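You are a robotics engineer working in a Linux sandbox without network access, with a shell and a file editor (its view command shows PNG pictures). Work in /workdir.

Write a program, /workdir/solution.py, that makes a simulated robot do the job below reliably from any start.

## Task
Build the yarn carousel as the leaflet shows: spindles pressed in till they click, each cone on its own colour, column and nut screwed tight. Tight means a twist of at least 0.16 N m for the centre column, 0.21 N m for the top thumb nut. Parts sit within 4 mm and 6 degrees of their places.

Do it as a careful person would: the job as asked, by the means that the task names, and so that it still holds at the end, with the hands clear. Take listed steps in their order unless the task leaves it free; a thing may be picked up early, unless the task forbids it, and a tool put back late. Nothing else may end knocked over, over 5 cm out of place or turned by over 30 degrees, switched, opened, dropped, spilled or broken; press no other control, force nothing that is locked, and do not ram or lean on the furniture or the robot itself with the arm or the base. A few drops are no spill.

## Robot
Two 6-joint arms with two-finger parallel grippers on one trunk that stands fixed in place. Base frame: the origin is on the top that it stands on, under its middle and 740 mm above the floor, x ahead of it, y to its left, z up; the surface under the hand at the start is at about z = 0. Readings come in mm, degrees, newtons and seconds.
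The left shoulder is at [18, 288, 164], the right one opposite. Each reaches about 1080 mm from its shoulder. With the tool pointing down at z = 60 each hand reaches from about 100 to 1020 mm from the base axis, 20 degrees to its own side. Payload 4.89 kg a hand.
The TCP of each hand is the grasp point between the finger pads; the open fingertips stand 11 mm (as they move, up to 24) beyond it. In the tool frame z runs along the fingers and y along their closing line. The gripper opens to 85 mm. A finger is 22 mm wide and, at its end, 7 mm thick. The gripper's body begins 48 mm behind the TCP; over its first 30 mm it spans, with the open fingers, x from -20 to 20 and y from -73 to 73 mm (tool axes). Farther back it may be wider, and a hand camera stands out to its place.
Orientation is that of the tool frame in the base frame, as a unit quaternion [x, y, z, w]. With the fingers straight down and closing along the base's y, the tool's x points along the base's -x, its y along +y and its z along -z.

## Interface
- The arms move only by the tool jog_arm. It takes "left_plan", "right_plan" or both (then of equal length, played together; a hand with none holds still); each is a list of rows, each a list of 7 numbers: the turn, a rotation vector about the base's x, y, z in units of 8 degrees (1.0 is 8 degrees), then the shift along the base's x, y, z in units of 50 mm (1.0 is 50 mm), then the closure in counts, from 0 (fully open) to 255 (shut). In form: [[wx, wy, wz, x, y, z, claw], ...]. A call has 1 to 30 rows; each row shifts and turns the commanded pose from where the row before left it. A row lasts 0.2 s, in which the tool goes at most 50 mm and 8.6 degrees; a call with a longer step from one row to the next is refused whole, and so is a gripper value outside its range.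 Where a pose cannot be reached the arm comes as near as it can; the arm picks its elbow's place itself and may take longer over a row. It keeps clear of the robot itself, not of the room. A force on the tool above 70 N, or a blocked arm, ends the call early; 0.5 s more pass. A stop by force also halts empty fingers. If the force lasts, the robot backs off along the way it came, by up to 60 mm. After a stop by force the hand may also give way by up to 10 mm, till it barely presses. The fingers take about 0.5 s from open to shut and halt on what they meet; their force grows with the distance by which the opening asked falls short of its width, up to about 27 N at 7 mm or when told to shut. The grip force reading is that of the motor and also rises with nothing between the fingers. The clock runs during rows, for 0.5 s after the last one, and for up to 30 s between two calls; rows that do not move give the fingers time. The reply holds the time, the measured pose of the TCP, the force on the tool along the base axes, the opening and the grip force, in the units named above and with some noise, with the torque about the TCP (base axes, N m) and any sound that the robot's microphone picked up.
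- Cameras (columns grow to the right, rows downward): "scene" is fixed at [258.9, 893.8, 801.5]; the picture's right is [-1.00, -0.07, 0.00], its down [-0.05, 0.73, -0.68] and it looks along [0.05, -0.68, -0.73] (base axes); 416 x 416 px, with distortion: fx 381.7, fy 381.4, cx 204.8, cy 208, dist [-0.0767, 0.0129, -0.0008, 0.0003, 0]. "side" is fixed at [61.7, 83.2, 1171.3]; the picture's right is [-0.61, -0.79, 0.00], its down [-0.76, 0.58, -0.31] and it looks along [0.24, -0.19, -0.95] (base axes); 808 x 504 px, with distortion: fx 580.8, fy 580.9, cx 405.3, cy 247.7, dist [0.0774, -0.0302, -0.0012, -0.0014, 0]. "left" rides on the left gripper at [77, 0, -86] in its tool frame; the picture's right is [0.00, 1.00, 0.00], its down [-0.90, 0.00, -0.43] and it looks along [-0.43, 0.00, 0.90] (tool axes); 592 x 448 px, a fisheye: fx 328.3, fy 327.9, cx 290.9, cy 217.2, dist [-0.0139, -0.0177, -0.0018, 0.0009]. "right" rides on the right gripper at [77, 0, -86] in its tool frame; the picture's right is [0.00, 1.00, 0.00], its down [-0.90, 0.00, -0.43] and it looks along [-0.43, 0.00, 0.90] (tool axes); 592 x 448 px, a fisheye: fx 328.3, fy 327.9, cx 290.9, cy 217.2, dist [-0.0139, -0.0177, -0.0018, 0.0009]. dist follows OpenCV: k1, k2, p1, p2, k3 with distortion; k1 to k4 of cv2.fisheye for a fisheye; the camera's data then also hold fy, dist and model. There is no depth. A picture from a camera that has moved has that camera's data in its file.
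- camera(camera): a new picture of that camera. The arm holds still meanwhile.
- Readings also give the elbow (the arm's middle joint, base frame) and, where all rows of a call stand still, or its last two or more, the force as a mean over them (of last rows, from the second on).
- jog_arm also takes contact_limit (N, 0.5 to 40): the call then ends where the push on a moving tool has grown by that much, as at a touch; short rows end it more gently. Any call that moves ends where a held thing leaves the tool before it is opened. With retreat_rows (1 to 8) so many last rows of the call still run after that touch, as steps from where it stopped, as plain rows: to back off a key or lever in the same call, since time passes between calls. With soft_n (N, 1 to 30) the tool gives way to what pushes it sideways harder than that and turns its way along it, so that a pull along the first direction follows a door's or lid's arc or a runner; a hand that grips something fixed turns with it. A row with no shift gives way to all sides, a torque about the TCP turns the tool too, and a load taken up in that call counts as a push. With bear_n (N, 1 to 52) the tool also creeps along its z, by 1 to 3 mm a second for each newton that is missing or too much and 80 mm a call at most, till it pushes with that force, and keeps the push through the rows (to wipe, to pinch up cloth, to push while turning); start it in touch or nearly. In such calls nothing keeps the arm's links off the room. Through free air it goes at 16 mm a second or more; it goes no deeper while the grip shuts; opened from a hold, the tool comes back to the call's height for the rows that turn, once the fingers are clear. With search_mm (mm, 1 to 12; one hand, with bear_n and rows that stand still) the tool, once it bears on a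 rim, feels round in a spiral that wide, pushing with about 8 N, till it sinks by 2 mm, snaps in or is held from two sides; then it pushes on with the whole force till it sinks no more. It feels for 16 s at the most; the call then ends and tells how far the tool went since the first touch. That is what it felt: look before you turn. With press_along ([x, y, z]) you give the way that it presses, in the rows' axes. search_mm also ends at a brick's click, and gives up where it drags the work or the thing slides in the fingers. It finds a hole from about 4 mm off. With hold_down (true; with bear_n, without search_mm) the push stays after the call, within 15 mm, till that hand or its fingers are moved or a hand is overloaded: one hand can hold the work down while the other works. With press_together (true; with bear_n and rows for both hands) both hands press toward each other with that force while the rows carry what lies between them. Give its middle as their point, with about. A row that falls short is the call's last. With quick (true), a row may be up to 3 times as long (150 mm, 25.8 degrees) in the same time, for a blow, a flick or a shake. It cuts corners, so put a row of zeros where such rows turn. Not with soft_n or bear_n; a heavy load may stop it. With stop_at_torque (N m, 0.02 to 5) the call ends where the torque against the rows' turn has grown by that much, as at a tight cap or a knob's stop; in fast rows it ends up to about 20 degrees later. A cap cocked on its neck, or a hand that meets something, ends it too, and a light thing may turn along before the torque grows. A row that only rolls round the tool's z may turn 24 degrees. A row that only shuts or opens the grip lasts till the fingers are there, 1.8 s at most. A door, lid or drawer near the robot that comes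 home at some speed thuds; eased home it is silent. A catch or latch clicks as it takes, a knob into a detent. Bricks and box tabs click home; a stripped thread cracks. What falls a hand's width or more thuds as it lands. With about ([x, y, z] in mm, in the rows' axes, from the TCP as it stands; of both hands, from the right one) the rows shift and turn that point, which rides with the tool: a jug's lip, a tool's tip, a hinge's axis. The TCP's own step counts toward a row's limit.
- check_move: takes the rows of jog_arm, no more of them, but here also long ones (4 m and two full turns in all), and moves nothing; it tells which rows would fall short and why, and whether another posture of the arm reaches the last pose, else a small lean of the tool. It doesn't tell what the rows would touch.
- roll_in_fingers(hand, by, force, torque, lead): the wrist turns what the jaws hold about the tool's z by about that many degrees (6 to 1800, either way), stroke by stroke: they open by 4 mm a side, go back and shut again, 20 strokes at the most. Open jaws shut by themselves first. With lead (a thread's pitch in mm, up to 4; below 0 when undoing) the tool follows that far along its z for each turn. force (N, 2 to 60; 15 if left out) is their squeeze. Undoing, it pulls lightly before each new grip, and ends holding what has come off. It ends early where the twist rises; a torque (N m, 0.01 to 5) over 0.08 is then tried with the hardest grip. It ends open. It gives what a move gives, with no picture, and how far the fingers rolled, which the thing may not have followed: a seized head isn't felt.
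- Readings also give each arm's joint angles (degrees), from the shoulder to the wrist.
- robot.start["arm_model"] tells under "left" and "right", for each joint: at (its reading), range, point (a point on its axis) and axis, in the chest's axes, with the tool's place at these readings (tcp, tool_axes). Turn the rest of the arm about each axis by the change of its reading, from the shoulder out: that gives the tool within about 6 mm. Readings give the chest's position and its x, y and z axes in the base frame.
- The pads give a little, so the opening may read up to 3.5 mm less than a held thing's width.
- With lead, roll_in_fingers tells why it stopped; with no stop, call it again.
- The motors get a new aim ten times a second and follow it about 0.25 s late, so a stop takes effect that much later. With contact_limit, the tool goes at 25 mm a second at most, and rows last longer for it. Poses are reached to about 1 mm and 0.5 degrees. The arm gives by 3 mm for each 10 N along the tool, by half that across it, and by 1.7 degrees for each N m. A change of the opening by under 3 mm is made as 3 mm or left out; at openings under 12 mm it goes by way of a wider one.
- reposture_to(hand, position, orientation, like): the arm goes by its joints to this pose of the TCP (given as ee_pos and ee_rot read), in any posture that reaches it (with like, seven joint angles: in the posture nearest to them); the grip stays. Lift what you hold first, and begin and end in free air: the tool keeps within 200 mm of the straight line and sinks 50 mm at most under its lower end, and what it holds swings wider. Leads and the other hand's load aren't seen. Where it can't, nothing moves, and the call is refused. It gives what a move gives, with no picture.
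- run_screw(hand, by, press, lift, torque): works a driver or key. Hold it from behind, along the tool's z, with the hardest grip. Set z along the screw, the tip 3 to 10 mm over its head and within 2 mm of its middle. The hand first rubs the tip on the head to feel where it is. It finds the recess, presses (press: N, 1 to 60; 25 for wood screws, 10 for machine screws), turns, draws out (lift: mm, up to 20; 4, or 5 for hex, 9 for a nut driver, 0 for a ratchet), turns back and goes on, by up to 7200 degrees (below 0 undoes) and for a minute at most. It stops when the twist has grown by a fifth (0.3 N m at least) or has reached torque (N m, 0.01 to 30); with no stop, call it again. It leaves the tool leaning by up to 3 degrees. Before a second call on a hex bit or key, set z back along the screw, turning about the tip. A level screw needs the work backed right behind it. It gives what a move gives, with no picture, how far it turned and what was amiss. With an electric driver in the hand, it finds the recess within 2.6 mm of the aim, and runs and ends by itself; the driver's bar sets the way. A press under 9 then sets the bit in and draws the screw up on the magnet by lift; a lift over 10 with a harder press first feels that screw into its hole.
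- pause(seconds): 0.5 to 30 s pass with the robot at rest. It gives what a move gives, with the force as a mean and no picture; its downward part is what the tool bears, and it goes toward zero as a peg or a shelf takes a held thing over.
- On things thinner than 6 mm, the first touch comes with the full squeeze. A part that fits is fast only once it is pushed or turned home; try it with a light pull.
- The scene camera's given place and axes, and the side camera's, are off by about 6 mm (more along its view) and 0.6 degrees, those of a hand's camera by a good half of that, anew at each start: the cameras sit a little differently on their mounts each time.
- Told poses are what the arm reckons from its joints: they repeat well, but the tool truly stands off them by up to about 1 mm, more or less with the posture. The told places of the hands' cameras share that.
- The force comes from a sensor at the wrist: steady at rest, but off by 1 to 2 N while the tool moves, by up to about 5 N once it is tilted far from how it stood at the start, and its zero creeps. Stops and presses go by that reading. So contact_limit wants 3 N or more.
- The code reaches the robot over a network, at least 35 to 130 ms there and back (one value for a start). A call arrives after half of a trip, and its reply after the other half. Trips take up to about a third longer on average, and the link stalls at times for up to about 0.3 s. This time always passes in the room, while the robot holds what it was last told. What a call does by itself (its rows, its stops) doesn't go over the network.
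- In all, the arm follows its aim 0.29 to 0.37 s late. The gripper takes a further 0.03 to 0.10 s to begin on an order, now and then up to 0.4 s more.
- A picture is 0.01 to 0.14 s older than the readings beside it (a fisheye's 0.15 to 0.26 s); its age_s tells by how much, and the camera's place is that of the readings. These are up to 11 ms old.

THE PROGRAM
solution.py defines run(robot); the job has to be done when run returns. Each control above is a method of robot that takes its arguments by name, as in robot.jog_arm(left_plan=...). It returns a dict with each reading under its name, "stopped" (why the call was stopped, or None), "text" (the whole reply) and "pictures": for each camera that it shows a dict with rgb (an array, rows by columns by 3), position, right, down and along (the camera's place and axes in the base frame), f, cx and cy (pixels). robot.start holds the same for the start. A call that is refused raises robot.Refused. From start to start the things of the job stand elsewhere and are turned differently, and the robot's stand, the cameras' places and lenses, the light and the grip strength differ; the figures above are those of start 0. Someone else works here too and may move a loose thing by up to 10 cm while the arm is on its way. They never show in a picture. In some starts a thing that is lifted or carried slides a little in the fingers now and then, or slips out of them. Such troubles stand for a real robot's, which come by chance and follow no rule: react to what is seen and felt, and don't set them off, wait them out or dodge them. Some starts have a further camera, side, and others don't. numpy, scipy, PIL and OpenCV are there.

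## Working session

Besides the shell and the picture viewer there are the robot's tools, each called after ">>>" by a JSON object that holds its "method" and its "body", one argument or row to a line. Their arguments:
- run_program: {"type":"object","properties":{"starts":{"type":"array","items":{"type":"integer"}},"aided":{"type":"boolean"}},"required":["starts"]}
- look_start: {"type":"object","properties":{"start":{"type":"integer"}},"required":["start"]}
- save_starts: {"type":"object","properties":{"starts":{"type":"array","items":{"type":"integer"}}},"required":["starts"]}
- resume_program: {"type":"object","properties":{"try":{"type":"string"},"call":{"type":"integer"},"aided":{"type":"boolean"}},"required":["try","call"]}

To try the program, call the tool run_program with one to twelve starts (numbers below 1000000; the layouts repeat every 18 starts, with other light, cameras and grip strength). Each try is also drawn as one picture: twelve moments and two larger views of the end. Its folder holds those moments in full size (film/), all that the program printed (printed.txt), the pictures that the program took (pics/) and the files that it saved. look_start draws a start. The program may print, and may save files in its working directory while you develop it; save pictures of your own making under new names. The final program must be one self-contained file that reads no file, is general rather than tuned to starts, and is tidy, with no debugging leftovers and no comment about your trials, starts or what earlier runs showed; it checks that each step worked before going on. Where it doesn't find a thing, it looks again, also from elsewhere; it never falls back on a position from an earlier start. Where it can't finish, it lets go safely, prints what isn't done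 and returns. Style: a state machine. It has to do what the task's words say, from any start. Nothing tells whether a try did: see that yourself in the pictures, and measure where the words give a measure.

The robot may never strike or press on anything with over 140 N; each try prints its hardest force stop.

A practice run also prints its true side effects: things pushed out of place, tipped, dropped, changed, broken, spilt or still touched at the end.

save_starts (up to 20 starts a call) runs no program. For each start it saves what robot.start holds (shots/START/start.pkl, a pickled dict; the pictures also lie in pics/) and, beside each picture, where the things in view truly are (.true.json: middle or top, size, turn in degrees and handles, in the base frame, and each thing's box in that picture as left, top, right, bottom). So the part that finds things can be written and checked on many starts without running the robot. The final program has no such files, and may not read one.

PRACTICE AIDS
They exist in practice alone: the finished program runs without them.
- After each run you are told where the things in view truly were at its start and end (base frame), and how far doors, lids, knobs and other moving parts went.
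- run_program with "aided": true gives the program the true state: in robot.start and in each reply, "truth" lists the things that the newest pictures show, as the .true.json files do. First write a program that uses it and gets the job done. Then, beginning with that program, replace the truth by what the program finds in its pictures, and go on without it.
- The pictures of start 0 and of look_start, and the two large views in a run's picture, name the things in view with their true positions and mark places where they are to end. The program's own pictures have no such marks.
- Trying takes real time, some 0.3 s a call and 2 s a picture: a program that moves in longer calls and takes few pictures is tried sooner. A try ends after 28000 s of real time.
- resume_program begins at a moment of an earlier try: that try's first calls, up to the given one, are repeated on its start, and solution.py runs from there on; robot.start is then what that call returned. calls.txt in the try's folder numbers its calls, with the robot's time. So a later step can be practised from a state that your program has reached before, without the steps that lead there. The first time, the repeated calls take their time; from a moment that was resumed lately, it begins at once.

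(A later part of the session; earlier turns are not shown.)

```bash
cd /workdir && cat src/p2.py
```

```text
# ---------------------------------------------------------------------------------------------
# The parts as solids of revolution, and their outlines
# ---------------------------------------------------------------------------------------------

COLOURS = ('red', 'orange', 'yellow', 'green', 'blue', 'purple')
SOCKET_CIRCLE = 62.0
SOCKETS = SOCKET_CIRCLE * toward(60.0 * np.arange(6))


@dataclass(frozen=True)
class Shape:
    """A part's form about its own axis.

    drums: (z0, r0, z1, r1) that make its outline, the main one first
    marks: circles (x, y, z, r) that show from above
    extra: drums that take room but have no plain outline
    band: how far inside and outside of the outline its colour is sampled
    smooth: whether the drums merge, so that only their common outline shows
    rests: the slopes of its axis at which it can come to rest after a fall
    """
    drums: tuple
    marks: tuple = ()
    extra: tuple = ()
    band: float = 4.0
    smooth: bool = False
    rests: tuple = (90, 0)

    @property
    def height(self):
        return max(drum[2] for drum in self.drums + self.extra)

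    @property
    def waist(self):
        """The height of the main drum's middle."""
        return (self.drums[0][0] + self.drums[0][2]) / 2

    @property
    def radius(self):
        return max(drum[1] for drum in self.drums + self.extra)


FOOT = Shape(((0, 79.9, 9, 79.9),), extra=((9, 78, 12, 78), (12, 10, 54, 10), (54, 4, 68, 4)), band=8.0)
RACK = Shape(((0, 20, 260, 20),), band=7.0)
RING = Shape(((1, 27, 7, 27),), ((0, 0, 7.5, 10.3),))
TURNTABLE = Shape(((0, 87.7, 15.5, 87.7), (16, 20.7, 33, 20.7)),
                  ((0, 0, 33.5, 10.3),) + tuple((x, y, 16.3, 24.0) for x, y, _ in SOCKETS), band=8.0, rests=(90,))
SPINDLE = Shape(((12.5, 6, 82.7, 6), (82.7, 6, 87, 3.8), (1, 4, 12.5, 4)), extra=((0, 3, 1, 4),), band=2.5, smooth=True)
CONE = Shape(((5.5, 19.5, 57.5, 14.5), (58.5, 9.25, 64, 9.25)), ((0, 0, 64, 6.5),), ((0, 12, 5.5, 12),), rests=(90, -5.5))
COLUMN = Shape(((0.7, 13.6, 84.4, 13.6), (85, 4, 127, 4)))
GUIDE = Shape(((1, 20, 15, 20),), ((0, 0, 15.5, 4.7),), ((5, 55, 11, 55),), rests=(90, 81))
PAD = Shape(((1, 24, 15, 24),), ((0, 0, 15.5, 4.5),))
NUT = Shape(((0, 15.9, 18.2, 15.9), (18.2, 15.9, 25, 9.3)), smooth=True, rests=(90, 0, -41, -90))


@dataclass
class Solid:
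    """A shape somewhere: the middle of its underside, and its axes as columns, the last one upward."""
    shape: Shape
    origin: np.ndarray
    axes: np.ndarray = field(default_factory=lambda: np.eye(3))

    @property
    def axis(self):
        return self.axes[:, 2]

    def point(self, local):
        return self.origin + np.asarray(local, float) @ self.axes.T

    @property
    def middle(self):
        return self.origin + self.shape.waist * self.axis

    @property
    def upright(self):
        return self.axis[2] > 0.87

    @property
    def lowest(self):
        sine = np.hypot(*self.axis[:2])
        return min(self.origin[2] + z * self.axis[2] - radius * sine
                   for z0, r0, z1, r1 in self.shape.drums + self.shape.extra for z, radius in ((z0, r0), (z1, r1)))

    @property
    def top(self):
        return max(post[3] for post in self.posts())

    def copy(self):
        return Solid(self.shape, self.origin, self.axes)

    def flipped(self):
        """The same solid, end for end about the middle of its main drum."""
        return Solid(self.shape, 2 * self.middle - self.origin, self.axes * [1, -1, -1])

    def posts(self):
        """Upright posts (x, y, radius, top) that enclose it."""
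        posts, sine = [], np.hypot(*self.axis[:2])
        for z0, r0, z1, r1 in self.shape.drums + self.shape.extra:
            cuts = np.linspace(z0, z1, int((z1 - z0) * sine / 12) + 2)
            for a, b in zip(cuts, cuts[1:]):
                ends, radius = self.point([[0, 0, a], [0, 0, b]]), np.interp(a, [z0, z1], [r0, r1])
                posts.append((*ends.mean(0)[:2], np.hypot(radius, (b - a) * sine / 2), ends[:, 2].max() + radius * sine))
        return posts

    def balls(self):
        """Small balls (x, y, z, radius) just under its skin."""
        points = []
        for z0, r0, z1, r1 in self.shape.drums + self.shape.extra:
            for z in np.linspace(z0 + 3, z1 - 3, int((z1 - z0) / 22) + 2):
                radius = np.interp(z, [z0, z1], [r0, r1]) - 3
                points += list(z * UP + radius * toward(np.linspace(0, 360, int(radius / 3) + 2, endpoint=False)))
        return np.c_[self.point(points), np.full(len(points), 4.0)]

    def hides(self, points, eye, skip=None, margin=-0.4):
        """Which of the points lie behind this solid, seen from the eye."""
        start, sight = (points - self.origin) @ self.axes, (eye - points) @ self.axes
        hidden = np.zeros(points.shape[:-1], bool)
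        climb = np.where(np.abs(sight[..., 2]) < 1e-6, 1e-6, sight[..., 2])
        nearest = -(start[..., :2] * sight[..., :2]).sum(-1) / ((sight[..., :2] ** 2).sum(-1) + 1e-9)
        for index, (z0, r0, z1, r1) in enumerate(self.shape.drums):
            if index != skip:
                a, b = (z0 + 0.2 - start[..., 2]) / climb, (z1 - 0.2 - start[..., 2]) / climb
                enter, leave = np.maximum(np.minimum(a, b), 0.0), np.minimum(np.maximum(a, b), 1.0)
                at = start + np.clip(nearest, enter, np.maximum(enter, leave))[..., None] * sight
                radius = r0 + (r1 - r0) * (at[..., 2] - z0) / (z1 - z0)
                hidden |= (leave > enter) & (np.hypot(at[..., 0], at[..., 1]) < radius + margin)
        return hidden

    def edges(self, eye):
        """Points on the outline and on the marks that the eye sees, with the directions across them."""
        found = []
        for index, drum in enumerate(self.shape.drums):
            points, across, seen = (v[0] for v in drum_outline(drum, self.origin[None], self.axis[None], eye, 2.5))
            probes = points + 0.6 * across + 20.0 * unit(points - eye) if self.shape.smooth else points
            seen = seen & ~self.hides(probes, eye, index)
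            found.append((points[seen], across[seen]))
        if (eye - self.origin) @ self.axis > self.shape.height:
            for x, y, z, radius in self.shape.marks:
                angles = np.linspace(0, 360, int(14 + radius), endpoint=False)
                points = self.point([x, y, z] + radius * toward(angles))
                across = unit(np.cross(toward(angles + 90.0) @ self.axes.T, eye - points))
                seen = ~self.hides(points, eye)
                found.append((points[seen], across[seen]))
        return [np.vstack(column) for column in zip(*found)]


def drum_outline(drum, origins, axes, eye, spacing):
    """For many poses of one drum: points that may be on its outline, the way outward, and which are on it."""
    z0, r0, z1, r1 = drum
    origins, axes = origins[:, None], axes[:, None]
    height = ((eye - origins) * axes).sum(-1, keepdims=True)
    beside = eye - origins - height * axes + 1e-6
    e1 = unit(beside)
    e2 = np.cross(axes, e1)
    grazing = (r0 + (r1 - r0) * (height - z0) / (z1 - z0)) / np.linalg.norm(beside, axis=-1, keepdims=True)
    count = int(np.clip(2 * np.pi * max(r0, r1) / spacing, 12, 90))
    angles = (np.arange(count)[:, None] + 0.5) * 2 * np.pi / count
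    radial, tangent = np.cos(angles) * e1 + np.sin(angles) * e2, np.cos(angles) * e2 - np.sin(angles) * e1
    facing = np.cos(angles) > grazing
    points = [origins + z0 * axes + r0 * radial, origins + z1 * axes + r1 * radial]
    tangents = [tangent, tangent]
    on = [facing == (height > z0), facing != (height > z1)]
    steps = int(np.clip((z1 - z0) / (1.6 * spacing), 1, 20))
    along = (np.arange(steps)[:, None] + 0.5) / steps
    cosine = np.clip(grazing, -1, 1)
    for side in (-1, 1):
        outward = cosine * e1 + side * np.sqrt(1 - cosine ** 2) * e2
        low, high = origins + z0 * axes + r0 * outward, origins + z1 * axes + r1 * outward
        points.append(low + along * (high - low))
        tangents.append(np.repeat(high - low, steps, 1))
        on.append(np.repeat(np.abs(grazing) < 1, steps, 1))
    points = np.concatenate(points, 1)
    across = unit(np.cross(np.concatenate(tangents, 1), eye - points))
    across *= np.sign((across * (points - origins - (z0 + z1) / 2 * axes)).sum(-1, keepdims=True))
    return points, across, np.concatenate(on, 1)[..., 0]


# ---------------------------------------------------------------------------------------------
# Pictures
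# ---------------------------------------------------------------------------------------------

# Looks of surfaces against the mat: log(red / green), log(blue / green) and log(brightness).
SURFACES = {
    'mat': [(0, 0, 0.1), (0, 0.01, -0.25), (-0.01, 0.03, -0.6)],
    'white': [(0.07, 0.1, 0.45), (0.07, 0.11, 0.05)],
    'dark': [(0.05, 0.17, -0.6), (0.05, 0.15, -1.2)],
    'wood': [(0.27, -0.22, 0.0), (0.3, -0.2, -0.5), (0.3, -0.1, -1.0), (0.2, -0.12, -0.5), (0.42, -0.22, -0.9)],
    'pink': [(0.47, 0.23, -0.15), (0.33, 0.2, -0.55)],
    'red': [(1.5, -0.1, -1.1), (1.0, 0.05, -0.5), (0.75, 0.05, -0.2), (0.85, -0.1, -1.3)],
    'orange': [(0.66, -1.1, -0.7), (0.56, -0.55, -0.15), (0.58, -0.65, -0.9)],
    'yellow': [(0.24, -1.3, -0.6), (0.2, -0.75, 0.0), (0.2, -0.7, -0.7)],
    'green': [(-0.7, -0.65, -1.1), (-0.42, -0.37, -0.4), (-0.4, -0.35, -1.2)],
    'blue': [(-0.7, 0.7, -0.9), (-0.35, 0.6, -0.3), (-0.35, 0.45, -1.2)],
    'purple': [(0.55, 0.92, -0.85), (0.4, 0.7, -0.25), (0.33, 0.6, -1.2)],
}
SURFACE_NAMES = list(SURFACES)
UNSEEN = len(SURFACES)
LOOK_WEIGHTS = np.float32([1.0, 0.7, 0.3])


def is_among(labels, surfaces):
    return np.array([name in surfaces for name in SURFACE_NAMES] + [False])[labels]


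class Picture:
    """A picture of a hand's fisheye camera, placed with the correction known for its mount."""

    def __init__(self, data, mount, tcp, tool_axes, opening, tint=None):
        self.rgb = np.asarray(data['rgb'], np.float32)
        self.focus, self.centre = np.array([data['f'], data['fy']]), np.array([data['cx'], data['cy']])
        self.distortion = np.asarray(data['dist'], float)
        self.told_eye = np.asarray(data['position'], float)
        self.told_axes = Rotation.from_matrix(np.array([data['right'], data['down'], data['along']]).T).as_matrix()
        self.remount(mount)
        self.tcp, self.tool_axes = tcp, tool_axes
        self.clear = self.clear_of_hand(opening)
        luma = self.rgb @ np.float32([0.3, 0.55, 0.15])
        planes = np.dstack([luma, 1.3 * (self.rgb[..., 0] - luma), 1.1 * (self.rgb[..., 2] - luma)])
        self.smooth = cv2.GaussianBlur(planes, (0, 0), 0.7) * np.float32(120.0 / np.percentile(luma, 70))
        self.sort_surfaces(tint)

    def clear_of_hand(self, opening):
        """The pixels that show the room, and neither the hand nor the frame's rim."""
        clear = np.zeros(self.rgb.shape[:2], np.uint8)
        cv2.circle(clear, tuple(int(c) for c in self.centre), 315, 1, -1)
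        clear[:5] = clear[-6:] = clear[:, :5] = clear[:, -6:] = 0
        balls = hand_balls(opening)
        balls = balls[(np.abs(balls[:, 0]) < 30) & (balls[:, 2] > -100)]
        centres = self.tcp + balls[:, :3] @ self.tool_axes.T
        radii = self.focus[0] * (balls[:, 3] + 1.0) / np.linalg.norm(centres - self.eye, axis=1)
        for (u, v), radius in zip(self.project(centres), radii):
            cv2.circle(clear, (int(u), int(v)), int(radius + 1), 0, -1)
        return clear.astype(bool)

    def sort_surfaces(self, tint):
        """Measures each pixel's look against the mat's, and names the surface that it is most like."""
        soft = cv2.GaussianBlur(self.rgb, (0, 0), 0.9) + 4.0
        looks = np.log(np.dstack([soft[..., 0] / soft[..., 1], soft[..., 2] / soft[..., 1], soft.mean(-1)]))
        if tint is None:
            ground = grid_points((100, 500), (-400, 550), 12.0)
            tint = np.median(self.read(looks, ground[self.shows(ground)]), 0)[:2]
        sample = looks[::4, ::4][self.clear[::4, ::4]]
        mat = np.r_[tint, np.percentile(sample[:, 2], 65)]
        for _ in range(2):
            alike = np.linalg.norm(sample[:, :2] - mat[:2], axis=1) < 0.05
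            if alike.mean() > 0.03:
                mat = np.median(sample[alike], 0)
        self.tint, self.looks = mat[:2], (looks - mat).astype(np.float32)
        known = np.float32([look for name in SURFACE_NAMES for look in SURFACES[name]]) * LOOK_WEIGHTS
        names = np.uint8([i for i, name in enumerate(SURFACE_NAMES) for _ in SURFACES[name]])
        self.surfaces = names[((self.looks * LOOK_WEIGHTS) @ known.T - (known ** 2).sum(1) / 2).argmax(-1)]
        self.surfaces[~self.clear] = UNSEEN

    def read(self, image, points):
        pixels = np.rint(self.project(points)).astype(int)
        return image[np.clip(pixels[..., 1], 0, image.shape[0] - 1), np.clip(pixels[..., 0], 0, image.shape[1] - 1)]

    def is_of(self, surfaces, points):
        return is_among(self.read(self.surfaces, points), surfaces)

    def remount(self, mount):
        self.eye = self.told_eye + self.told_axes @ mount[:3]
        self.axes = self.told_axes @ Rotation.from_rotvec(mount[3:]).as_matrix()

    def project(self, points):
        local = (points - self.eye) @ self.axes
        off = np.hypot(local[..., 0], local[..., 1]) + 1e-9
        angle = np.arctan2(off, local[..., 2])
        square, k = np.minimum(angle, 1.3) ** 2, self.distortion
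        bent = angle * (1 + square * (k[0] + square * (k[1] + square * (k[2] + square * k[3]))))
        return local[..., :2] * (bent / off)[..., None] * self.focus + self.centre

    def shows(self, points, blockers=()):
        """Which of the points are in the frame, and hidden neither by the fingers nor by the blockers."""
        seen = self.read(self.clear, points)
        for solid in blockers:
            seen &= ~solid.hides(points, self.eye, margin=1.5)
        return seen

    def edge_offsets(self, pixels, normals, reach):
        """From each pixel along its normal: the way to the most likely edge, and that edge's strength."""
        offsets = np.arange(-reach - 1.0, reach + 1.01, 0.5)
        sideways = normals[:, ::-1] * [1, -1]
        profile = 0.0
        for side in (-1.0, 0.0, 1.0):
            at = ((pixels + side * sideways)[:, None] + offsets[:, None] * normals[:, None]).astype(np.float32)
            profile = profile + cv2.remap(self.smooth, at[..., 0], at[..., 1], cv2.INTER_CUBIC) / 3
        slope, offsets = np.linalg.norm(profile[:, 2:] - profile[:, :-2], axis=-1), offsets[1:-1]
        before, here, after = slope[:, :-2], slope[:, 1:-1], slope[:, 2:]
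        merit = np.sqrt(here) * ((here >= before) & (here > after)) * np.exp(-0.5 * (offsets[1:-1] / reach) ** 2)
        best = (np.arange(len(pixels)), merit.argmax(1))
        bend = np.minimum(before[best] - 2 * here[best] + after[best], -1e-6)
        return (offsets[1:-1][best[1]] + 0.25 * np.clip((before[best] - after[best]) / bend, -1, 1),
                here[best] * (merit[best] > 0))


SLIDING = np.diag([30.0, 30.0, 0.0, 0.0, 0.0, 0.5])
TUMBLING = np.diag([30.0, 30.0, 3.0, 0.2, 0.2, 0.5])
MOUNT_SPREAD = np.array([3.0, 3.0, 3.0, 0.007, 0.007, 0.007])


def fit_edges(solid, pictures, freedom=SLIDING, reach=4.0, blockers=(), mount=None):
    """Moves the solid till its edges lie on those in the pictures; gives the share of them that match.

    The columns of freedom are the shifts and turns it may make, each as long as is likely.
    Misses count in pixels, or from close by in steps of half a millimetre.
    A mount that is given is corrected in place, along with the solid.
    """
    basis = np.zeros((12, freedom.shape[1] + 6))
    basis[:6, :-6] = freedom
    moved = np.zeros(basis.shape[1])
    if mount is not None:
        basis[6:, -6:] = np.diag(MOUNT_SPREAD)
        moved[-6:] = mount / MOUNT_SPREAD
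    for reach in np.maximum(reach * 0.72 ** np.arange(8), 1.5):
        slopes, misses, strengths = [], [], []
        for picture in pictures:
            points, across = solid.edges(picture.eye)
            seen = picture.shows(points, blockers)
            if not seen.any():
                continue
            points, across = points[seen], across[seen]
            pixels = picture.project(points)
            normals = unit(picture.project(points + 0.1 * across) - pixels)
            grain = max(1.0, 0.55 * picture.focus[0] / np.linalg.norm(solid.middle - picture.eye))
            gain = np.stack([((picture.project(points + 0.1 * e) - pixels) * normals).sum(1) / (0.1 * grain)
                             for e in np.eye(3)], 1)
            slopes.append(np.c_[gain, np.cross(points - solid.origin, gain), -gain @ picture.axes,
                                -np.cross(points - picture.eye, gain) @ picture.axes] @ basis)
            miss, strength = picture.edge_offsets(pixels, normals, reach * grain)
            misses.append(miss / grain)
            strengths.append(strength)
        if sum(map(len, misses)) < 12:
            return 0.0
        slopes, misses, strengths = np.vstack(slopes), np.concatenate(misses), np.concatenate(strengths)
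        trust, step = np.clip((strengths - 2.0) / 8.0, 0.0, 1.0), np.zeros(len(moved))
        for scale in (1.0, 0.5, 0.3):
            weights = trust / (1 + ((misses - slopes @ step) / (scale * reach)) ** 2) ** 2
            step = np.linalg.solve(slopes.T @ (weights[:, None] * slopes) + np.eye(len(moved)),
                                   slopes.T @ (weights * misses) - moved)
        moved += step
        change = basis @ step
        solid.origin = solid.origin + change[:3]
        solid.axes = Rotation.from_rotvec(change[3:6]).as_matrix() @ solid.axes
        if mount is not None:
            mount += change[6:]
            for picture in pictures:
                picture.remount(mount)
    return float(((np.abs(misses) < 1.0) & (strengths > 4.0)).mean())
```

```bash
cd /workdir && cat src/p3.py; cat t9.py t11.py t5.py dev.py ed.py st.py tv.sh
```

```text
# ---------------------------------------------------------------------------------------------
# Finding things in pictures
# ---------------------------------------------------------------------------------------------

def spun(angle):
    return Rotation.from_euler('z', angle, degrees=True).as_matrix()


def axes_along(axis):
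    """Axes of a solid whose own axis is the given one."""
    hinge = unit(np.cross(UP, axis) + [1e-7, 0.0, 0.0])
    return Rotation.from_rotvec(np.arccos(np.clip(axis[2], -1, 1)) * hinge).as_matrix()


def outline_scores(shape, surfaces, middles, axes, pictures, ground=('mat',), blockers=()):
    """For each pose, from 0 to 1: how well a thing of these surfaces fills the shape's outline and ends there."""
    drum = shape.drums[0]
    origins = middles - shape.waist * axes
    scores, refuted = np.zeros((2, len(pictures) + 1, len(origins)))
    views = np.zeros(len(origins))
    for row, picture in enumerate(pictures):
        labels = picture.read(picture.surfaces, middles[:, None] + 0.7 * drum[1] * toward(np.arange(4) * 90.0))
        views += (labels != UNSEEN).sum(1) >= 2
        refuted[row] = is_among(labels, ('mat',)).sum(1) >= 3
        likely = np.flatnonzero(is_among(labels, surfaces).sum(1) >= 2)
        for chunk in np.array_split(likely, len(likely) // 2000 + 1) if len(likely) else ():
            points, across, on = drum_outline(drum, origins[chunk], axes[chunk], picture.eye, 2 * shape.band)
            inner, outer = points - shape.band * across, points + shape.band * across
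            seen = on & picture.shows(inner, blockers) & picture.shows(outer)
            count = np.maximum(seen.sum(1), 0.6 * on.sum(1))
            step = np.linalg.norm((picture.read(picture.looks, inner) - picture.read(picture.looks, outer))
                                  * [1.0, 0.7, 0.5], axis=-1)
            filled = (seen * picture.is_of(surfaces, inner) * np.clip(step / 0.1 - 0.7, 0, 1)).sum(1) / count
            grounded = (seen * picture.is_of(ground, outer)).sum(1) / count if ground else 1.0
            scores[row, chunk] = filled * np.minimum(grounded / 0.5, 1.0)
    best = np.sort(scores, 0)[::-1]
    merit = best[0] if len(pictures) == 1 else 0.6 * best[0] + 0.4 * np.where(views > 1, best[1], 0.6 * best[0])
    return merit * (1 - refuted.sum(0) / np.maximum(views, 1))


def likely_places(surfaces, pictures, places, radius):
    """Those of the places about which the pictures show these surfaces."""
    views = hits = 0
    for picture in pictures:
        labels = picture.read(picture.surfaces, places + [0.65 * radius, 0.0, 0.0])
        views += labels != UNSEEN
        hits += is_among(labels, surfaces)
    return places[(hits > 0) & (hits >= 0.4 * views)]


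def seek(shape, surfaces, pictures, places, axes=UP[None], least=0.45, **options):
    """The best poses, as (score, solid), for a shape whose main drum has its middle at one of the places."""
    if len(places) * len(axes) > 3000:
        places = likely_places(surfaces, pictures, places, shape.drums[0][1])
    middles, axes = np.repeat(places, len(axes), 0), np.tile(axes, (len(places), 1))
    scores = outline_scores(shape, surfaces, middles, axes, pictures, **options)
    return [(scores[i], Solid(shape, middles[i] - shape.waist * axes[i], axes_along(axes[i])))
            for i in peaks(scores, middles, least, max(shape.drums[0][1], 15.0))]


def waist_grid(shape, centre, span):
    """Places for the middle of the main drum, about a given one and level with it."""
    return grid_points((centre[0] - span, centre[0] + span), (centre[1] - span, centre[1] + span),
                       0.8 * shape.band, centre[2])


def peaks(scores, places, least, spacing):
    """Indices of the best scores that lie apart from each other, the best first."""
    scores, found = scores.copy(), []
    while len(scores) and scores.max() >= least and len(found) < 12:
        found.append(int(scores.argmax()))
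        scores[np.linalg.norm(places - places[found[-1]], axis=1) < spacing] = 0.0
    return found


def turntable_spin(origin, pictures, last=None):
    """The bearing of the red disc; where the pictures leave a choice, the one nearest to the last."""
    angles = np.arange(0.0, 360.0, 1.5)
    votes = np.zeros(len(angles)) if last is None else -np.abs(wrap(angles - last)) / 20.0
    for picture in pictures:
        for index, colour in enumerate(COLOURS):
            points = (origin + 16 * UP + SOCKET_CIRCLE * toward(angles + 60.0 * index)[:, None]
                      + 22.0 * toward(np.arange(0.0, 360.0, 15.0)))
            votes += picture.is_of((colour,), points).sum(1)
    return angles[ndimage.uniform_filter1d(votes, 5, mode='wrap').argmax()]


def spoke_spin(origin, pictures):
    """The bearing of one of the yarn guide's three spokes."""
    angles = np.arange(0.0, 120.0, 1.0)
    points = origin + 8 * UP + np.arange(27.0, 47.0)[:, None, None, None] * toward(angles + [[0.0], [120.0], [240.0]])
    votes = sum(picture.is_of(('yellow', 'orange', 'wood'), points).sum((0, 1)) for picture in pictures)
    return angles[ndimage.uniform_filter1d(votes.astype(float), 5, mode='wrap').argmax()]


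def find_spin(solid, pictures, last=None):
    """Turns a solid that is not the same all round to where the pictures show its marks."""
    if solid.shape is TURNTABLE:
        solid.axes = spun(turntable_spin(solid.origin, pictures, last))
    elif solid.shape is GUIDE and solid.axis[2] > 0.998:
        solid.axes = spun(spoke_spin(solid.origin, pictures))


def seek_fallen(shape, surfaces, pictures, grounds, slopes, **options):
    """The best poses, as (score, solid), for a shape that rests with its middle over one of the ground points."""
    z0, r0, z1, _ = shape.drums[0]
    step = np.degrees(1.6 * shape.band / max((z1 - z0) / 2, r0))
    found = []
    for slope in np.radians(slopes):
        count = int(360 * np.cos(slope) / step) + 1
        axes = np.cos(slope) * toward(np.arange(count) * 360.0 / count) + np.sin(slope) * UP
        resting = Solid(shape, np.zeros(3), axes_along(axes[0]))
        places = likely_places(surfaces, pictures, grounds + (resting.middle[2] - resting.lowest) * UP, r0)
        found += seek(shape, surfaces, pictures, places, axes, 0.3, **options)[:3]
    return found


def find_easel(pictures):
    """The leaflet, by its lower edge and its sides against the mat; None where it is not seen."""
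    def score(candidates, band):
        slope = np.radians(LEAFLET_SLOPE)
        rise = (np.cos(slope) * toward(candidates[:, 2]) + np.sin(slope) * UP)[:, None]
        across, front = toward(candidates[:, 2] + 90.0)[:, None], (candidates * [1, 1, 0])[:, None]
        along, up = np.linspace(-0.92, 0.92, 14)[:, None], np.linspace(0.06, 0.6, 7)[:, None] * LEAFLET_LENGTH
        edges = [(front + along * LEAFLET_HALF_WIDTH * across, rise)]
        edges += [(front + side * LEAFLET_HALF_WIDTH * across + up * rise, -side * across) for side in (-1, 1)]
        total = 0.0
        for picture, (edge, inward) in itertools.product(pictures, edges):
            against_mat = inward is rise or ((picture.eye - edge) * inward).sum(-1) > 0
            total += (picture.is_of(('white',), edge + band * inward) & against_mat
                      & picture.is_of(('mat',), edge - band * inward)).sum(1) / 28
        return total

    def around(centre, spans, steps):
        return centre + np.array(list(itertools.product(*[np.arange(-a, a + 0.1, b) for a, b in zip(spans, steps)])))

    best = np.array([520.0, 0.0, 0.0])
    for spans, steps, band in (((140, 330, 30), (20, 30, 6), 20.0), ((24, 32, 6), (6, 8, 2), 8.0),
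                               ((6, 8, 2), (2, 2, 0.5), 3.0)):
        candidates = around(best, spans, steps)
        scores = score(candidates, band)
        best = candidates[scores >= 0.97 * scores.max()].mean(0)
    return Easel(best * [1, 1, 0], best[2]) if scores.max() > 0.6 else None

from t5 import *
import sys
NAME={'ring':'thrust ring','turntable':'turntable','spindle':'spindle','cone':'yarn cone','column':'column','guide':'guide','pad':'pad','nut':'nut'}
def kind(n): return [k for k in ('spindle','ring','turntable','cone','column','guide','pad','nut') if k in n][0]
def held_cases(pats=('runs/020_start*','runs/021_start*')):
    for pat in pats:
      for d in sorted(glob.glob(pat)):
        k=int(d.split('start')[-1]); L=logs(d)[k]
        for i,e in enumerate(L):
            if e['tag'] in('align','set_down') and e['held'] is not None:
                T=table_of(e); p=[p for p in T.parts if p.name==e['part']][0]
                s=S.in_room(S.Solid(p.shape,*e['held']),e['place'],e['axes']); c=s.point([0,0,p.shape.height/2])
                ts=tr(e,NAME[kind(p.name)]) if e['truth'] else []
                t=min(ts,key=lambda t:np.linalg.norm(t['centre']-c)) if ts else None
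                if t and np.linalg.norm(t['centre']-c)>35: t=None
                yield k,i,e,p,s,t
if __name__=='__main__':
  R={}
  for k,i,e,p,s,t in held_cases():
    if k==37 and i>60: continue
    J=S.Job.__new__(S.Job); J.part=p; J.held=S.Solid(p.shape,*e['held']); J.recheck_held(PP(e)); s2=S.in_room(J.held,e['place'],e['axes'])
    c,c2=[q.point([0,0,p.shape.height/2]) for q in (s,s2)]
    tl=lambda q:np.degrees(np.arccos(min(q.axis[2],1)))
    d=(s2.origin-s.origin)@e['axes']
    if t is None:
        if np.linalg.norm(d)>2.5: print(k,i,p.name,'no truth; refit moved',d)
        continue
    a=(t['centre']-c)@e['axes']; b=(t['centre']-c2)@e['axes']
    R.setdefault(kind(p.name),[]).append(np.r_[a,b,d])
    if np.linalg.norm(a)>2.8 or np.linalg.norm(b)>2.8 or abs(t['tilt']-tl(s))>2 or abs(t['tilt']-tl(s2))>3: print(k,i,e['tag'],p.name,'truth-prior',a,'truth-refit',b,'tilt',t['tilt'],round(tl(s),1),round(tl(s2),1))
  for n,v in R.items(): v=np.array(v); print(n,len(v),np.median(v,0),v.std(0))
from t9 import *
DISC=S.Shape(((0,24,.1,24),),((0,0,.1,4.2),))
R={};Q=[]
for k,i,e,p,s,t in held_cases():
    if k==37 and i>56: continue
    pic=PP(e); ax=e['axes']; kd=kind(p.name)
    if kd=='spindle' and e['tag']=='align':
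        T=table_of(e)
        if T.recheck_carousel(pic,10,[s]):
            o=T.seat_of(p)*[1,1,0]+36.2*S.UP; d=S.Solid(DISC,o.copy()); sh=S.fit_edges(d,[pic],reach=3.,blockers=[s]+[q for q in T.solids(T.turntable) if q.shape is S.SPINDLE])
            R.setdefault((k,e['side']),[]).append(((d.origin-o)@ax)[:2])
    res=[]
    for slide in np.arange(0,15,1.5):
        g=S.Solid(s.shape,s.origin-slide*S.UP,s.axes)
        fr=np.array([np.r_[.25*ax[:,0],0,0,0],np.r_[.4*ax[:,1],0,0,0],np.r_[.15*S.UP,0,0,0],np.r_[0,0,0,.1*g.axis]]).T
        res.append((S.fit_edges(g,[pic],fr,reach=3.),(g.origin-s.origin)@ax))
    sh=np.array([r[0] for r in res]); b=sh.argmax()
    tz=None if t is None else round(((t['centre']-s.point([0,0,p.shape.height/2]))@ax)[2],1)
    Q.append((kd,sh[0],*res[0][1]))
    if (tz is not None and abs(tz)>2) or (sh[b]-sh[0]>.04 and b>1) or sh[0]<.55: print(k,i,p.name,'true',tz,(sh*100).astype(int),res[b][1])
print(' '.join(f'{k}{s[0]}{np.mean(v,0)}' for (k,s),v in R.items()))
for kd in NAME:
    v=np.array([q[1:] for q in Q if q[0]==kd]); print(kd,len(v),np.round(np.median(v,0)*[100,1,1,1],1),np.round(v.std(0)*[100,1,1,1],1))
from dev import *
np.set_printoptions(precision=1,suppress=True,linewidth=200)
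def table_of(e):
    T=S.Table([])
    for p in T.parts:
        h,v=e['parts'][p.name]; p.home=h
        if v: p.solid=S.Solid(p.shape,*v)
    T.foot=S.Solid(S.FOOT,e['foot']); return T
def PP(e): return S.Picture(e['pic'],e['mount'],e['place'],e['axes'],e['opening'],e['tint'])
if __name__=='__main__':
  for k,L in logs('runs/019_start*').items():
    for e in L[-7:]:
        T=table_of(e); p=[p for p in T.parts if p.name==e['part']][0]
        if e['tag'] in('aim','take'): print(k,e['tag'],T.recheck(p,PP(e),8),p.solid.origin)
        else: print(k,e['tag'],T.recheck_carousel(PP(e),14),T.foot.origin)
import os,glob,pickle,cv2,numpy as np,types
def build(parts=None):
    parts=parts or sorted(glob.glob('/workdir/src/p[0-9].py'))
    return ''.join(open(p).read() for p in parts)
import sys
S=types.ModuleType('S'); sys.modules['S']=S; exec(compile(build(),'S','exec'),S.__dict__)
from data import logs
from mont import mont
def P(e,mount=None): return S.Picture(e['pic'],np.zeros(6) if mount is None else mount,e['place'],e['axes'],e['opening'])
def tr(e,name): return [t for t in e['truth'] if name in t['name']]
def draw(pic,solids,half=None,scale=3,blockers=()):
    im=cv2.resize(np.clip(pic.rgb[:,:,::-1]*130/np.percentile(pic.rgb,70),0,255).astype(np.uint8),None,fx=scale,fy=scale,interpolation=cv2.INTER_CUBIC)
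    for s in solids:
        p,_=s.edges(pic.eye); ok=pic.shows(p,blockers)
        for (u,v),o in zip((pic.project(p)+.5)*scale-.5,ok):
            if abs(u)<1e4 and abs(v)<1e4: cv2.circle(im,(int(round(u*16)),int(round(v*16))),16,(0,0,255) if o else (255,128,0),-1,cv2.LINE_AA,4)
    if half:
        c=((pic.project(solids[0].point([0,0,solids[0].shape.height/2]))+.5)*scale).astype(int); h=half*scale
        im=cv2.copyMakeBorder(im,h,h,h,h,0)[max(c[1],0):c[1]+2*h,max(c[0],0):c[0]+2*h]
    return im
def sub(p,*pairs):
    p='/workdir/src/'+p; s=open(p).read()
    for a,b in zip(pairs[::2],pairs[1::2]):
        assert s.count(a)==1,(s.count(a),a)
        s=s.replace(a,b)
    open(p,'w').write(s)
def cut(p,a,b,new):
    p='/workdir/src/'+p; s=open(p).read()
    assert s.count(a)==1,(s.count(a),a)
    i=s.index(a); j=len(s) if b is None else s.index(b,i+1)
    open(p,'w').write(s[:i]+new+s[j:])
import sys,glob,re
for d in sorted(glob.glob('/workdir/runs/'+sys.argv[1]+'*')):
    T=open(d+'/trace.txt').read().split('\n'); st='';ev=[];ns=0;nt=0;cnt={}
    for l in T:
        m=re.match(r'(\d+) (\w+) (.*?) ?(left|right) \[(.*)\]',l)
        if m:
            st=m; cnt[m[2]]=cnt.get(m[2],0)+1
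            if m[2] in('set_down','press_on_top','survey','search'): ev.append(f'{m[1]}:{m[2]}({m[3][:14]})')
        if 'first touch' in l: ev.append('s:'+st[3].split()[-1][:4]+re.search(r'touch: (\[.*?\])',l)[1].replace(' ',''))
        if 'left the tool' in l: ev.append('LEFT@%s %s %s'%(l.split()[0],st[2],re.search(r'\[.*?\]',l)[0]))
        if 'thud' in l or 'crack' in l or 'pop' in l: ev.append('HEARD@%s %s'%(l.split()[0],l[l.index('heard'):][:30]))
        if l.startswith('!!'): ev.append('\n   '+l[:90]+'@'+st[1])
        if 'found' in l: ev.append(re.sub(r'\s+|array',' ',l))
    print(d.split('/')[-1],'aims',cnt.get('aim'),' '.join(ev))
#!/bin/bash
# tv.sh run from to
awk -v a=$2 -v b=$3 '{n=($1~/^[0-9]+$/)?$1:n; if(n>=a&&n<=b)print}' /workdir/runs/$1/trace.txt | grep -v " choose \|^   pic" | sed -e 's/stopped in row.*as much as was asked.*/CONTACT/' -e 's/stopped in row [0-9]* ([a-z]* hand)//' -e 's/the [a-z]* tool went since the first touch/went/' -e 's/  */ /g' | cut -c1-${4:-170}
```

```bash
cd /workdir && python3 st.py 021 | cut -c1-330 | grep -v "^   !! spindle" | head -60; grep -l stuck runs/021*/trace.txt
```

```text
021_start27 aims 7 72:set_down(thrust ring) s:turn[-0.1,0.9,0.0] s:yell[0.8,-0.9,-10.5] s:gree[0.1,1.0,-1.3] 201:press_on_top(spindle on gre) 
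   !! Not done: spindle on green, spindle on blue, spindle on purple, red cone, orange cone, @1192
021_start28 aims 24 101:set_down(turntable) s:turn[2.1,-1.8,0.1] 256:set_down(red cone) 
   !! green cone: it stuck on the way down@342 LEFT@410 carry [435.9, 326.8, 219.5] 
   !! centre column: the carry was cut short@408 412:search(centre column)  found ( ([436.1, 332.3, 13.7]),  ([-18.3, 98.3, 0. ])) 450:set_down(centre column) s:colu[0.1,0.4,-6.5] 525:set_down(felt pad) LEFT@562 carry [411.2, -347.7, 117.1] 
   !! thumb nut: the carry was cut short@560 564:search(thumb nut)  found ( ([ 410.9, -347.7, 1.1]),  ([ 4.6, 4.6, 99.8])) 
   !! The carousel is built.@604
021_start29 aims 22 72:set_down(thrust ring) s:turn[-0.4,0.5,-0.1] 290:set_down(yellow cone) 345:set_down(blue cone) 465:set_down(felt pad) 
   !! The carousel is built.@517
021_start30 aims 21 72:set_down(thrust ring) s:turn[0.1,0.6,-7.6] 289:set_down(yellow cone) 451:set_down(thumb nut) 
   !! The carousel is built.@483
021_start31 aims 20 s:red[-1.8,-0.8,-1.9] 383:set_down(yarn guide) 424:set_down(felt pad) s:pad[-1.4,-0.8,-26.3] 
   !! The carousel is built.@475
021_start32 aims 22 72:set_down(thrust ring) 286:set_down(yellow cone) 366:set_down(purple cone) 451:set_down(felt pad) s:pad[2.3,-0.9,-27.0] s:nut[1.3,-1.0,-2.7] 
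   !! The carousel is built.@503
021_start33 aims 22 72:set_down(thrust ring) 110:set_down(turntable) s:pad[0.5,-0.1,-14.9] 459:set_down(thumb nut) s:nut[0.0,0.2,-0.5] 
   !! The carousel is built.@492
021_start34 aims 22 231:set_down(red cone) 307:set_down(green cone) s:pad[-0.6,-0.6,-25.3] 451:set_down(thumb nut) 
   !! The carousel is built.@483
021_start35 aims 20 72:set_down(thrust ring) s:ring[-0.1,0.3,-39.9] s:pad[-0.5,0.5,-25.4] 450:set_down(thumb nut) 
   !! The carousel is built.@483
021_start36 aims 23 96:set_down(turntable) s:blue[3.5,0.8,-10.4] s:purp[0.6,0.8,-10.6] 277:set_down(orange cone) 
   !! yellow cone: it is not where it was@306 309:survey(yellow cone) 371:set_down(yellow cone) 408:set_down(green cone) s:pad[0.3,0.3,-15.0] s:nut[2.2,1.2,-3.7] 
   !! The carousel is built.@570
021_start37 aims 7 74:set_down(thrust ring) s:ring[-0.2,1.2,0.0] 111:set_down(turntable) 
   !! turntable: it stuck on the way down@136 210:press_on_top(spindle on yel) 
   !! Not done: spindle on yellow, spindle on green, spindle on blue, spindle on purple, red @12606
021_start38 aims 23 72:set_down(thrust ring) 110:set_down(turntable) 348:set_down(blue cone) s:pad[-0.5,-1.1,-25.7] 472:set_down(thumb nut) s:nut[-1.1,-1.6,-2.8] 
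   !! The carousel is built.@505
runs/021_start28/trace.txt
runs/021_start37/trace.txt
```

```bash
cd /workdir && ./tv.sh 021_start37 128 160 200; echo; ./tv.sh 021_start28 334 356 200; echo; ./tv.sh 021_start32 466 492 200; echo;  ./tv.sh 021_start36 182 212 200
```

```text
129 carry turntable left [420.1 400.6 70.6 15. 0. ]
131 align turntable left [306.5 80.2 134. -34.8 0.1]
 held [ 0.8 0.2 40.7] -0.2 under 93.4 op 41.6
132 insert turntable left [306.5 80.2 134. -34.8 0.1]
 136 left 229.9 [307.3, 79.7, 87.0] F [-0.9, -0.9, -1.4] op 41.6 [5.0] 
 held [ 0.8 0.2 40.7] -0.2 under 46.3 op 41.6
136 slide_home turntable left [307.7 80.3 86.7 -34.8 -0.2]
 137 left 231.4 [307.5, 79.4, 81.9] F [-0.5, -0.4, -3.1] op 41.6 [9.0] CONTACT
 138 left 232.9 [307.5, 79.4, 81.9] F [-0.1, -0.2, -2.8] op 41.6 [5.0] CONTACT
 139 left 234.7 [307.5, 79.4, 81.8] F [-0.3, -0.1, -2.8] op 41.6 [10.0] CONTACT
 held [ 0.8 0.2 40.7] -0.2 under 41.1 op 41.6
!! turntable: it stuck on the way down
139 recover turntable left [307.5 79.4 81.8 -34.6 0.3]
 140 left 236.4 [307.5, 79.4, 102.3] F [-0.1, -0.4, -3.3] op 41.6 [15.0] 
140 carry turntable left [307.5 79.4 102.7 -34.6 0.3]
142 align turntable left [306.4 79.4 133.7 -74.8 -0.2]
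 held [ 2.1 -0.4 40.8] 4.8 under 92.7 op 41.6
143 insert turntable left [306.4 79.4 133.7 -74.8 -0.2]
 147 left 247.8 [306.4, 81.7, 86.8] F [-0.4, -0.5, -2.6] op 41.6 [5.0] 
 held [ 2.1 -0.4 40.8] 4.8 under 46.0 op 41.6
147 slide_home turntable left [305.8 82. 87.3 -74.8 4.8]
 148 left 250.1 [306.1, 82.0, 65.9] F [0.0, -1.2, -3.0] op 41.6 [9.0] 
 149 left 252.3 [306.3, 81.8, 61.2] F [-0.2, -0.8, -2.7] op 41.6 [5.0] CONTACT
 held [ 2.1 -0.4 40.8] 4.8 under 20.4 op 41.6
149 release turntable left [306.3 81.8 61.2 -74.9 4.4]
151 verify turntable left [306.6 81.7 98. -75. 4.5]
152 approach spindle on red left [306.6 81.7 98. -75. 4.5]
154 aim spindle on red left [435.9 -75.1 147.7 -75. 0. ]
155 take spindle on red left [435.9 -75.1 147.7 -75. 0. ]
 157 left 264.5 [433.8, -73.7, 92.9] F [-0.4, -0.5, 0.4] op 34.4 [8.0] 
 held [-0.1 0. 80.9] -0.0 under 42.5 op 12.1
160 carry spindle on red left [434.5 -74.2 123.7 -75. 0. ]

335 carry green cone right [ 520.3 -169.5 81.2 15. 0. ]
337 align green cone right [305.2 24. 187.5 28.6 0. ]
 held [-0.3 -0.2 55.9] 0.1 under 131.2 op 31.2
338 insert green cone right [305.2 24. 187.5 28.6 0. ]
 342 right 604.9 [304.1, 23.9, 160.4] F [0.5, -1.2, 1.0] op 31.2 [5.0] 
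 held [-0.3 -0.2 55.9] 0.1 under 104.5 op 31.2
342 slide_home green cone right [304. 24.7 160.8 28.6 0.1]
 343 right 609.1 [304.2, 24.2, 98.1] F [-0.2, -2.7, 4.6] op 30.4 [9.0] 
 344 right 610.7 [304.5, 24.6, 98.2] F [-0.1, -1.2, 2.5] op 30.4 [5.0] CONTACT
 345 right 612.6 [304.4, 24.5, 98.3] F [0.7, -1.0, 2.5] op 30.4 [10.0] CONTACT
 held [-0.3 -0.2 55.9] 0.1 under 42.4 op 30.4
!! green cone: it stuck on the way down
345 recover green cone right [304.4 24.5 98.3 28.8 0.1]
 346 right 616.6 [304.0, 23.9, 174.5] F [1.1, -1.2, -0.1] op 30.4 [15.0] 
346 carry green cone right [304.4 24.5 175.4 28.8 0.1]
348 align green cone right [304.5 24.8 192.4 -11.2 0.1]
 held [-0.8 -0.9 62.3] -0.4 under 129.4 op 30.4
349 insert green cone right [304.5 24.8 192.4 -11.2 0.1]
 353 right 626.2 [304.1, 25.3, 167.1] F [-0.1, -0.7, 0.9] op 30.4 [5.0] 
 held [-0.8 -0.9 62.3] -0.4 under 104.8 op 30.4
353 slide_home green cone right [304.5 25.3 167.6 -11.2 -0.4]
 354 right 630.5 [303.7, 25.0, 103.4] F [0.8, -0.8, 1.5] op 30.4 [9.0] 
 355 right 632.7 [304.1, 25.5, 98.7] F [0.5, -0.8, 1.9] op 30.4 [5.0] CONTACT
 held [-0.8 -0.9 62.3] -0.4 under 36.4 op 30.4
355 release green cone right [304.1 25.5 98.7 -11.1 -0.4]

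466 carry felt pad right [ 117.5 -119.5 54.7 60. 0. ]
468 align felt pad right [ 303.6 -124.7 232.3 28.1 0.4]
 held [-0.3 0.1 26.5] -0.1 under 205.9 op 42.5
469 insert felt pad right [ 303.6 -124.7 232.3 28.1 0.4]
 473 right 944.9 [300.9, -124.0, 207.7] F [-0.1, -0.8, 0.4] op 42.5 [5.0] CONTACT
 474 right 953.3 [303.1, -124.8, 180.7] F [1.5, -0.5, 0.0] op 42.5 [6.0, 4.0, [0, 0, -1]] went: [2.3, -0.9, -27.0] / : it sank and bears again, or is held from two sides; the commanded pose is now the
 held [-0.3 0.1 26.5] -0.1 under 154.2 op 42.5
474 slide_home felt pad right [ 303.1 -124.8 180.7 27.8 0.3]
 held [-0.3 0.1 26.5] -0.1 under 154.2 op 42.5
474 release felt pad right [ 303.1 -124.8 180.7 27.8 0.3]
476 verify felt pad right [ 303.1 -124.8 216. 27.8 0.3]
477 approach thumb nut right [ 303.1 -124.8 216. 27.8 0.3]
479 aim thumb nut right [ 502.9 -334. 73.3 0. 0. ]
480 take thumb nut right [ 502.9 -334. 73.3 0. 0. ]
 482 right 967.0 [504.9, -334.2, 26.9] F [0.7, 0.1, -0.4] op 54.9 [8.0] 
 held [ 0. -0. 26.9] 0.1 under 29.5 op 31.6
485 carry thumb nut right [ 504.4 -334.6 56.3 0. 0. ]
487 align thumb nut right [ 301.4 -124. 234.9 27.7 0.1]
 held [-0.1 0.2 26.6] -0.0 under 208.4 op 31.6
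488 insert thumb nut right [ 301.4 -124. 234.9 27.7 0.1]
 492 right 982.5 [302.4, -124.0, 208.7] F [1.3, -1.2, -0.3] op 31.6 [5.0] CONTACT

 182 right 317.9 [432.4, 63.0, 111.4] F [0.3, 0.0, -0.1] op 12.0 [5.0] 
 held [-0.2 0.4 82.1] -0.6 under 29.3 op 12.0
182 press spindle on yellow right [432.5 62.9 110.7 44.4 -0.6]
 183 right 321.8 [432.9, 63.9, 104.8] F [-0.4, -1.1, 16.6] op 12.0 [20.0] heard: snap
 held [-0.2 0.4 82.1] -0.6 under 22.7 op 12.0
183 release spindle on yellow right [432.9 63.9 104.8 44.5 -0.6]
185 verify spindle on yellow right [432.5 62.7 148.4 44.5 -0.7]
186 approach spindle on green right [432.5 62.7 148.4 44.5 -0.7]
188 aim spindle on green right [ 436.9 -240.1 147.7 -60. 0. ]
189 take spindle on green right [ 436.9 -240.1 147.7 -60. 0. ]
 191 right 337.2 [436.1, -239.0, 93.1] F [0.2, -0.5, 0.3] op 34.5 [8.0] 
 held [-0.1 -0. 81.1] 0.1 under 42.5 op 12.0
194 carry spindle on green right [ 435.8 -239.3 123.7 -60. 0. ]
196 align spindle on green right [407.7 120.7 142.1 40.4 0.1]
 held [-0.4 0.3 81.8] -0.3 under 60.1 op 12.0
197 insert spindle on green right [407.7 120.7 142.1 40.4 0.1]
 201 right 354.4 [407.6, 121.3, 111.2] F [0.1, -0.3, 0.0] op 12.0 [5.0] 
 held [-0.4 0.3 81.8] -0.3 under 29.4 op 12.0
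201 press spindle on green right [408. 120.8 111. 40.4 -0.3]
 202 right 358.3 [408.7, 121.8, 103.8] F [-1.2, -1.0, 15.3] op 12.0 [20.0] heard: snap
 held [-0.4 0.3 81.8] -0.3 under 22.0 op 12.0
202 release spindle on green right [408.7 121.8 103.8 39.9 -0. ]
204 verify spindle on green right [407.9 121. 156.5 39.9 -0.1]
205 approach spindle on blue right [407.9 121. 156.5 39.9 -0.1]
207 aim spindle on blue right [ 442.6 -281.7 147.7 -60. 0. ]
208 take spindle on blue right [ 442.6 -281.7 147.7 -60. 0. ]
 210 right 373.6 [441.1, -281.1, 93.6] F [-0.1, 0.0, 0.2] op 34.5 [8.0] 
 held [-0.1 -0. 81.6] -0.2 under 42.2 op 12.0
```

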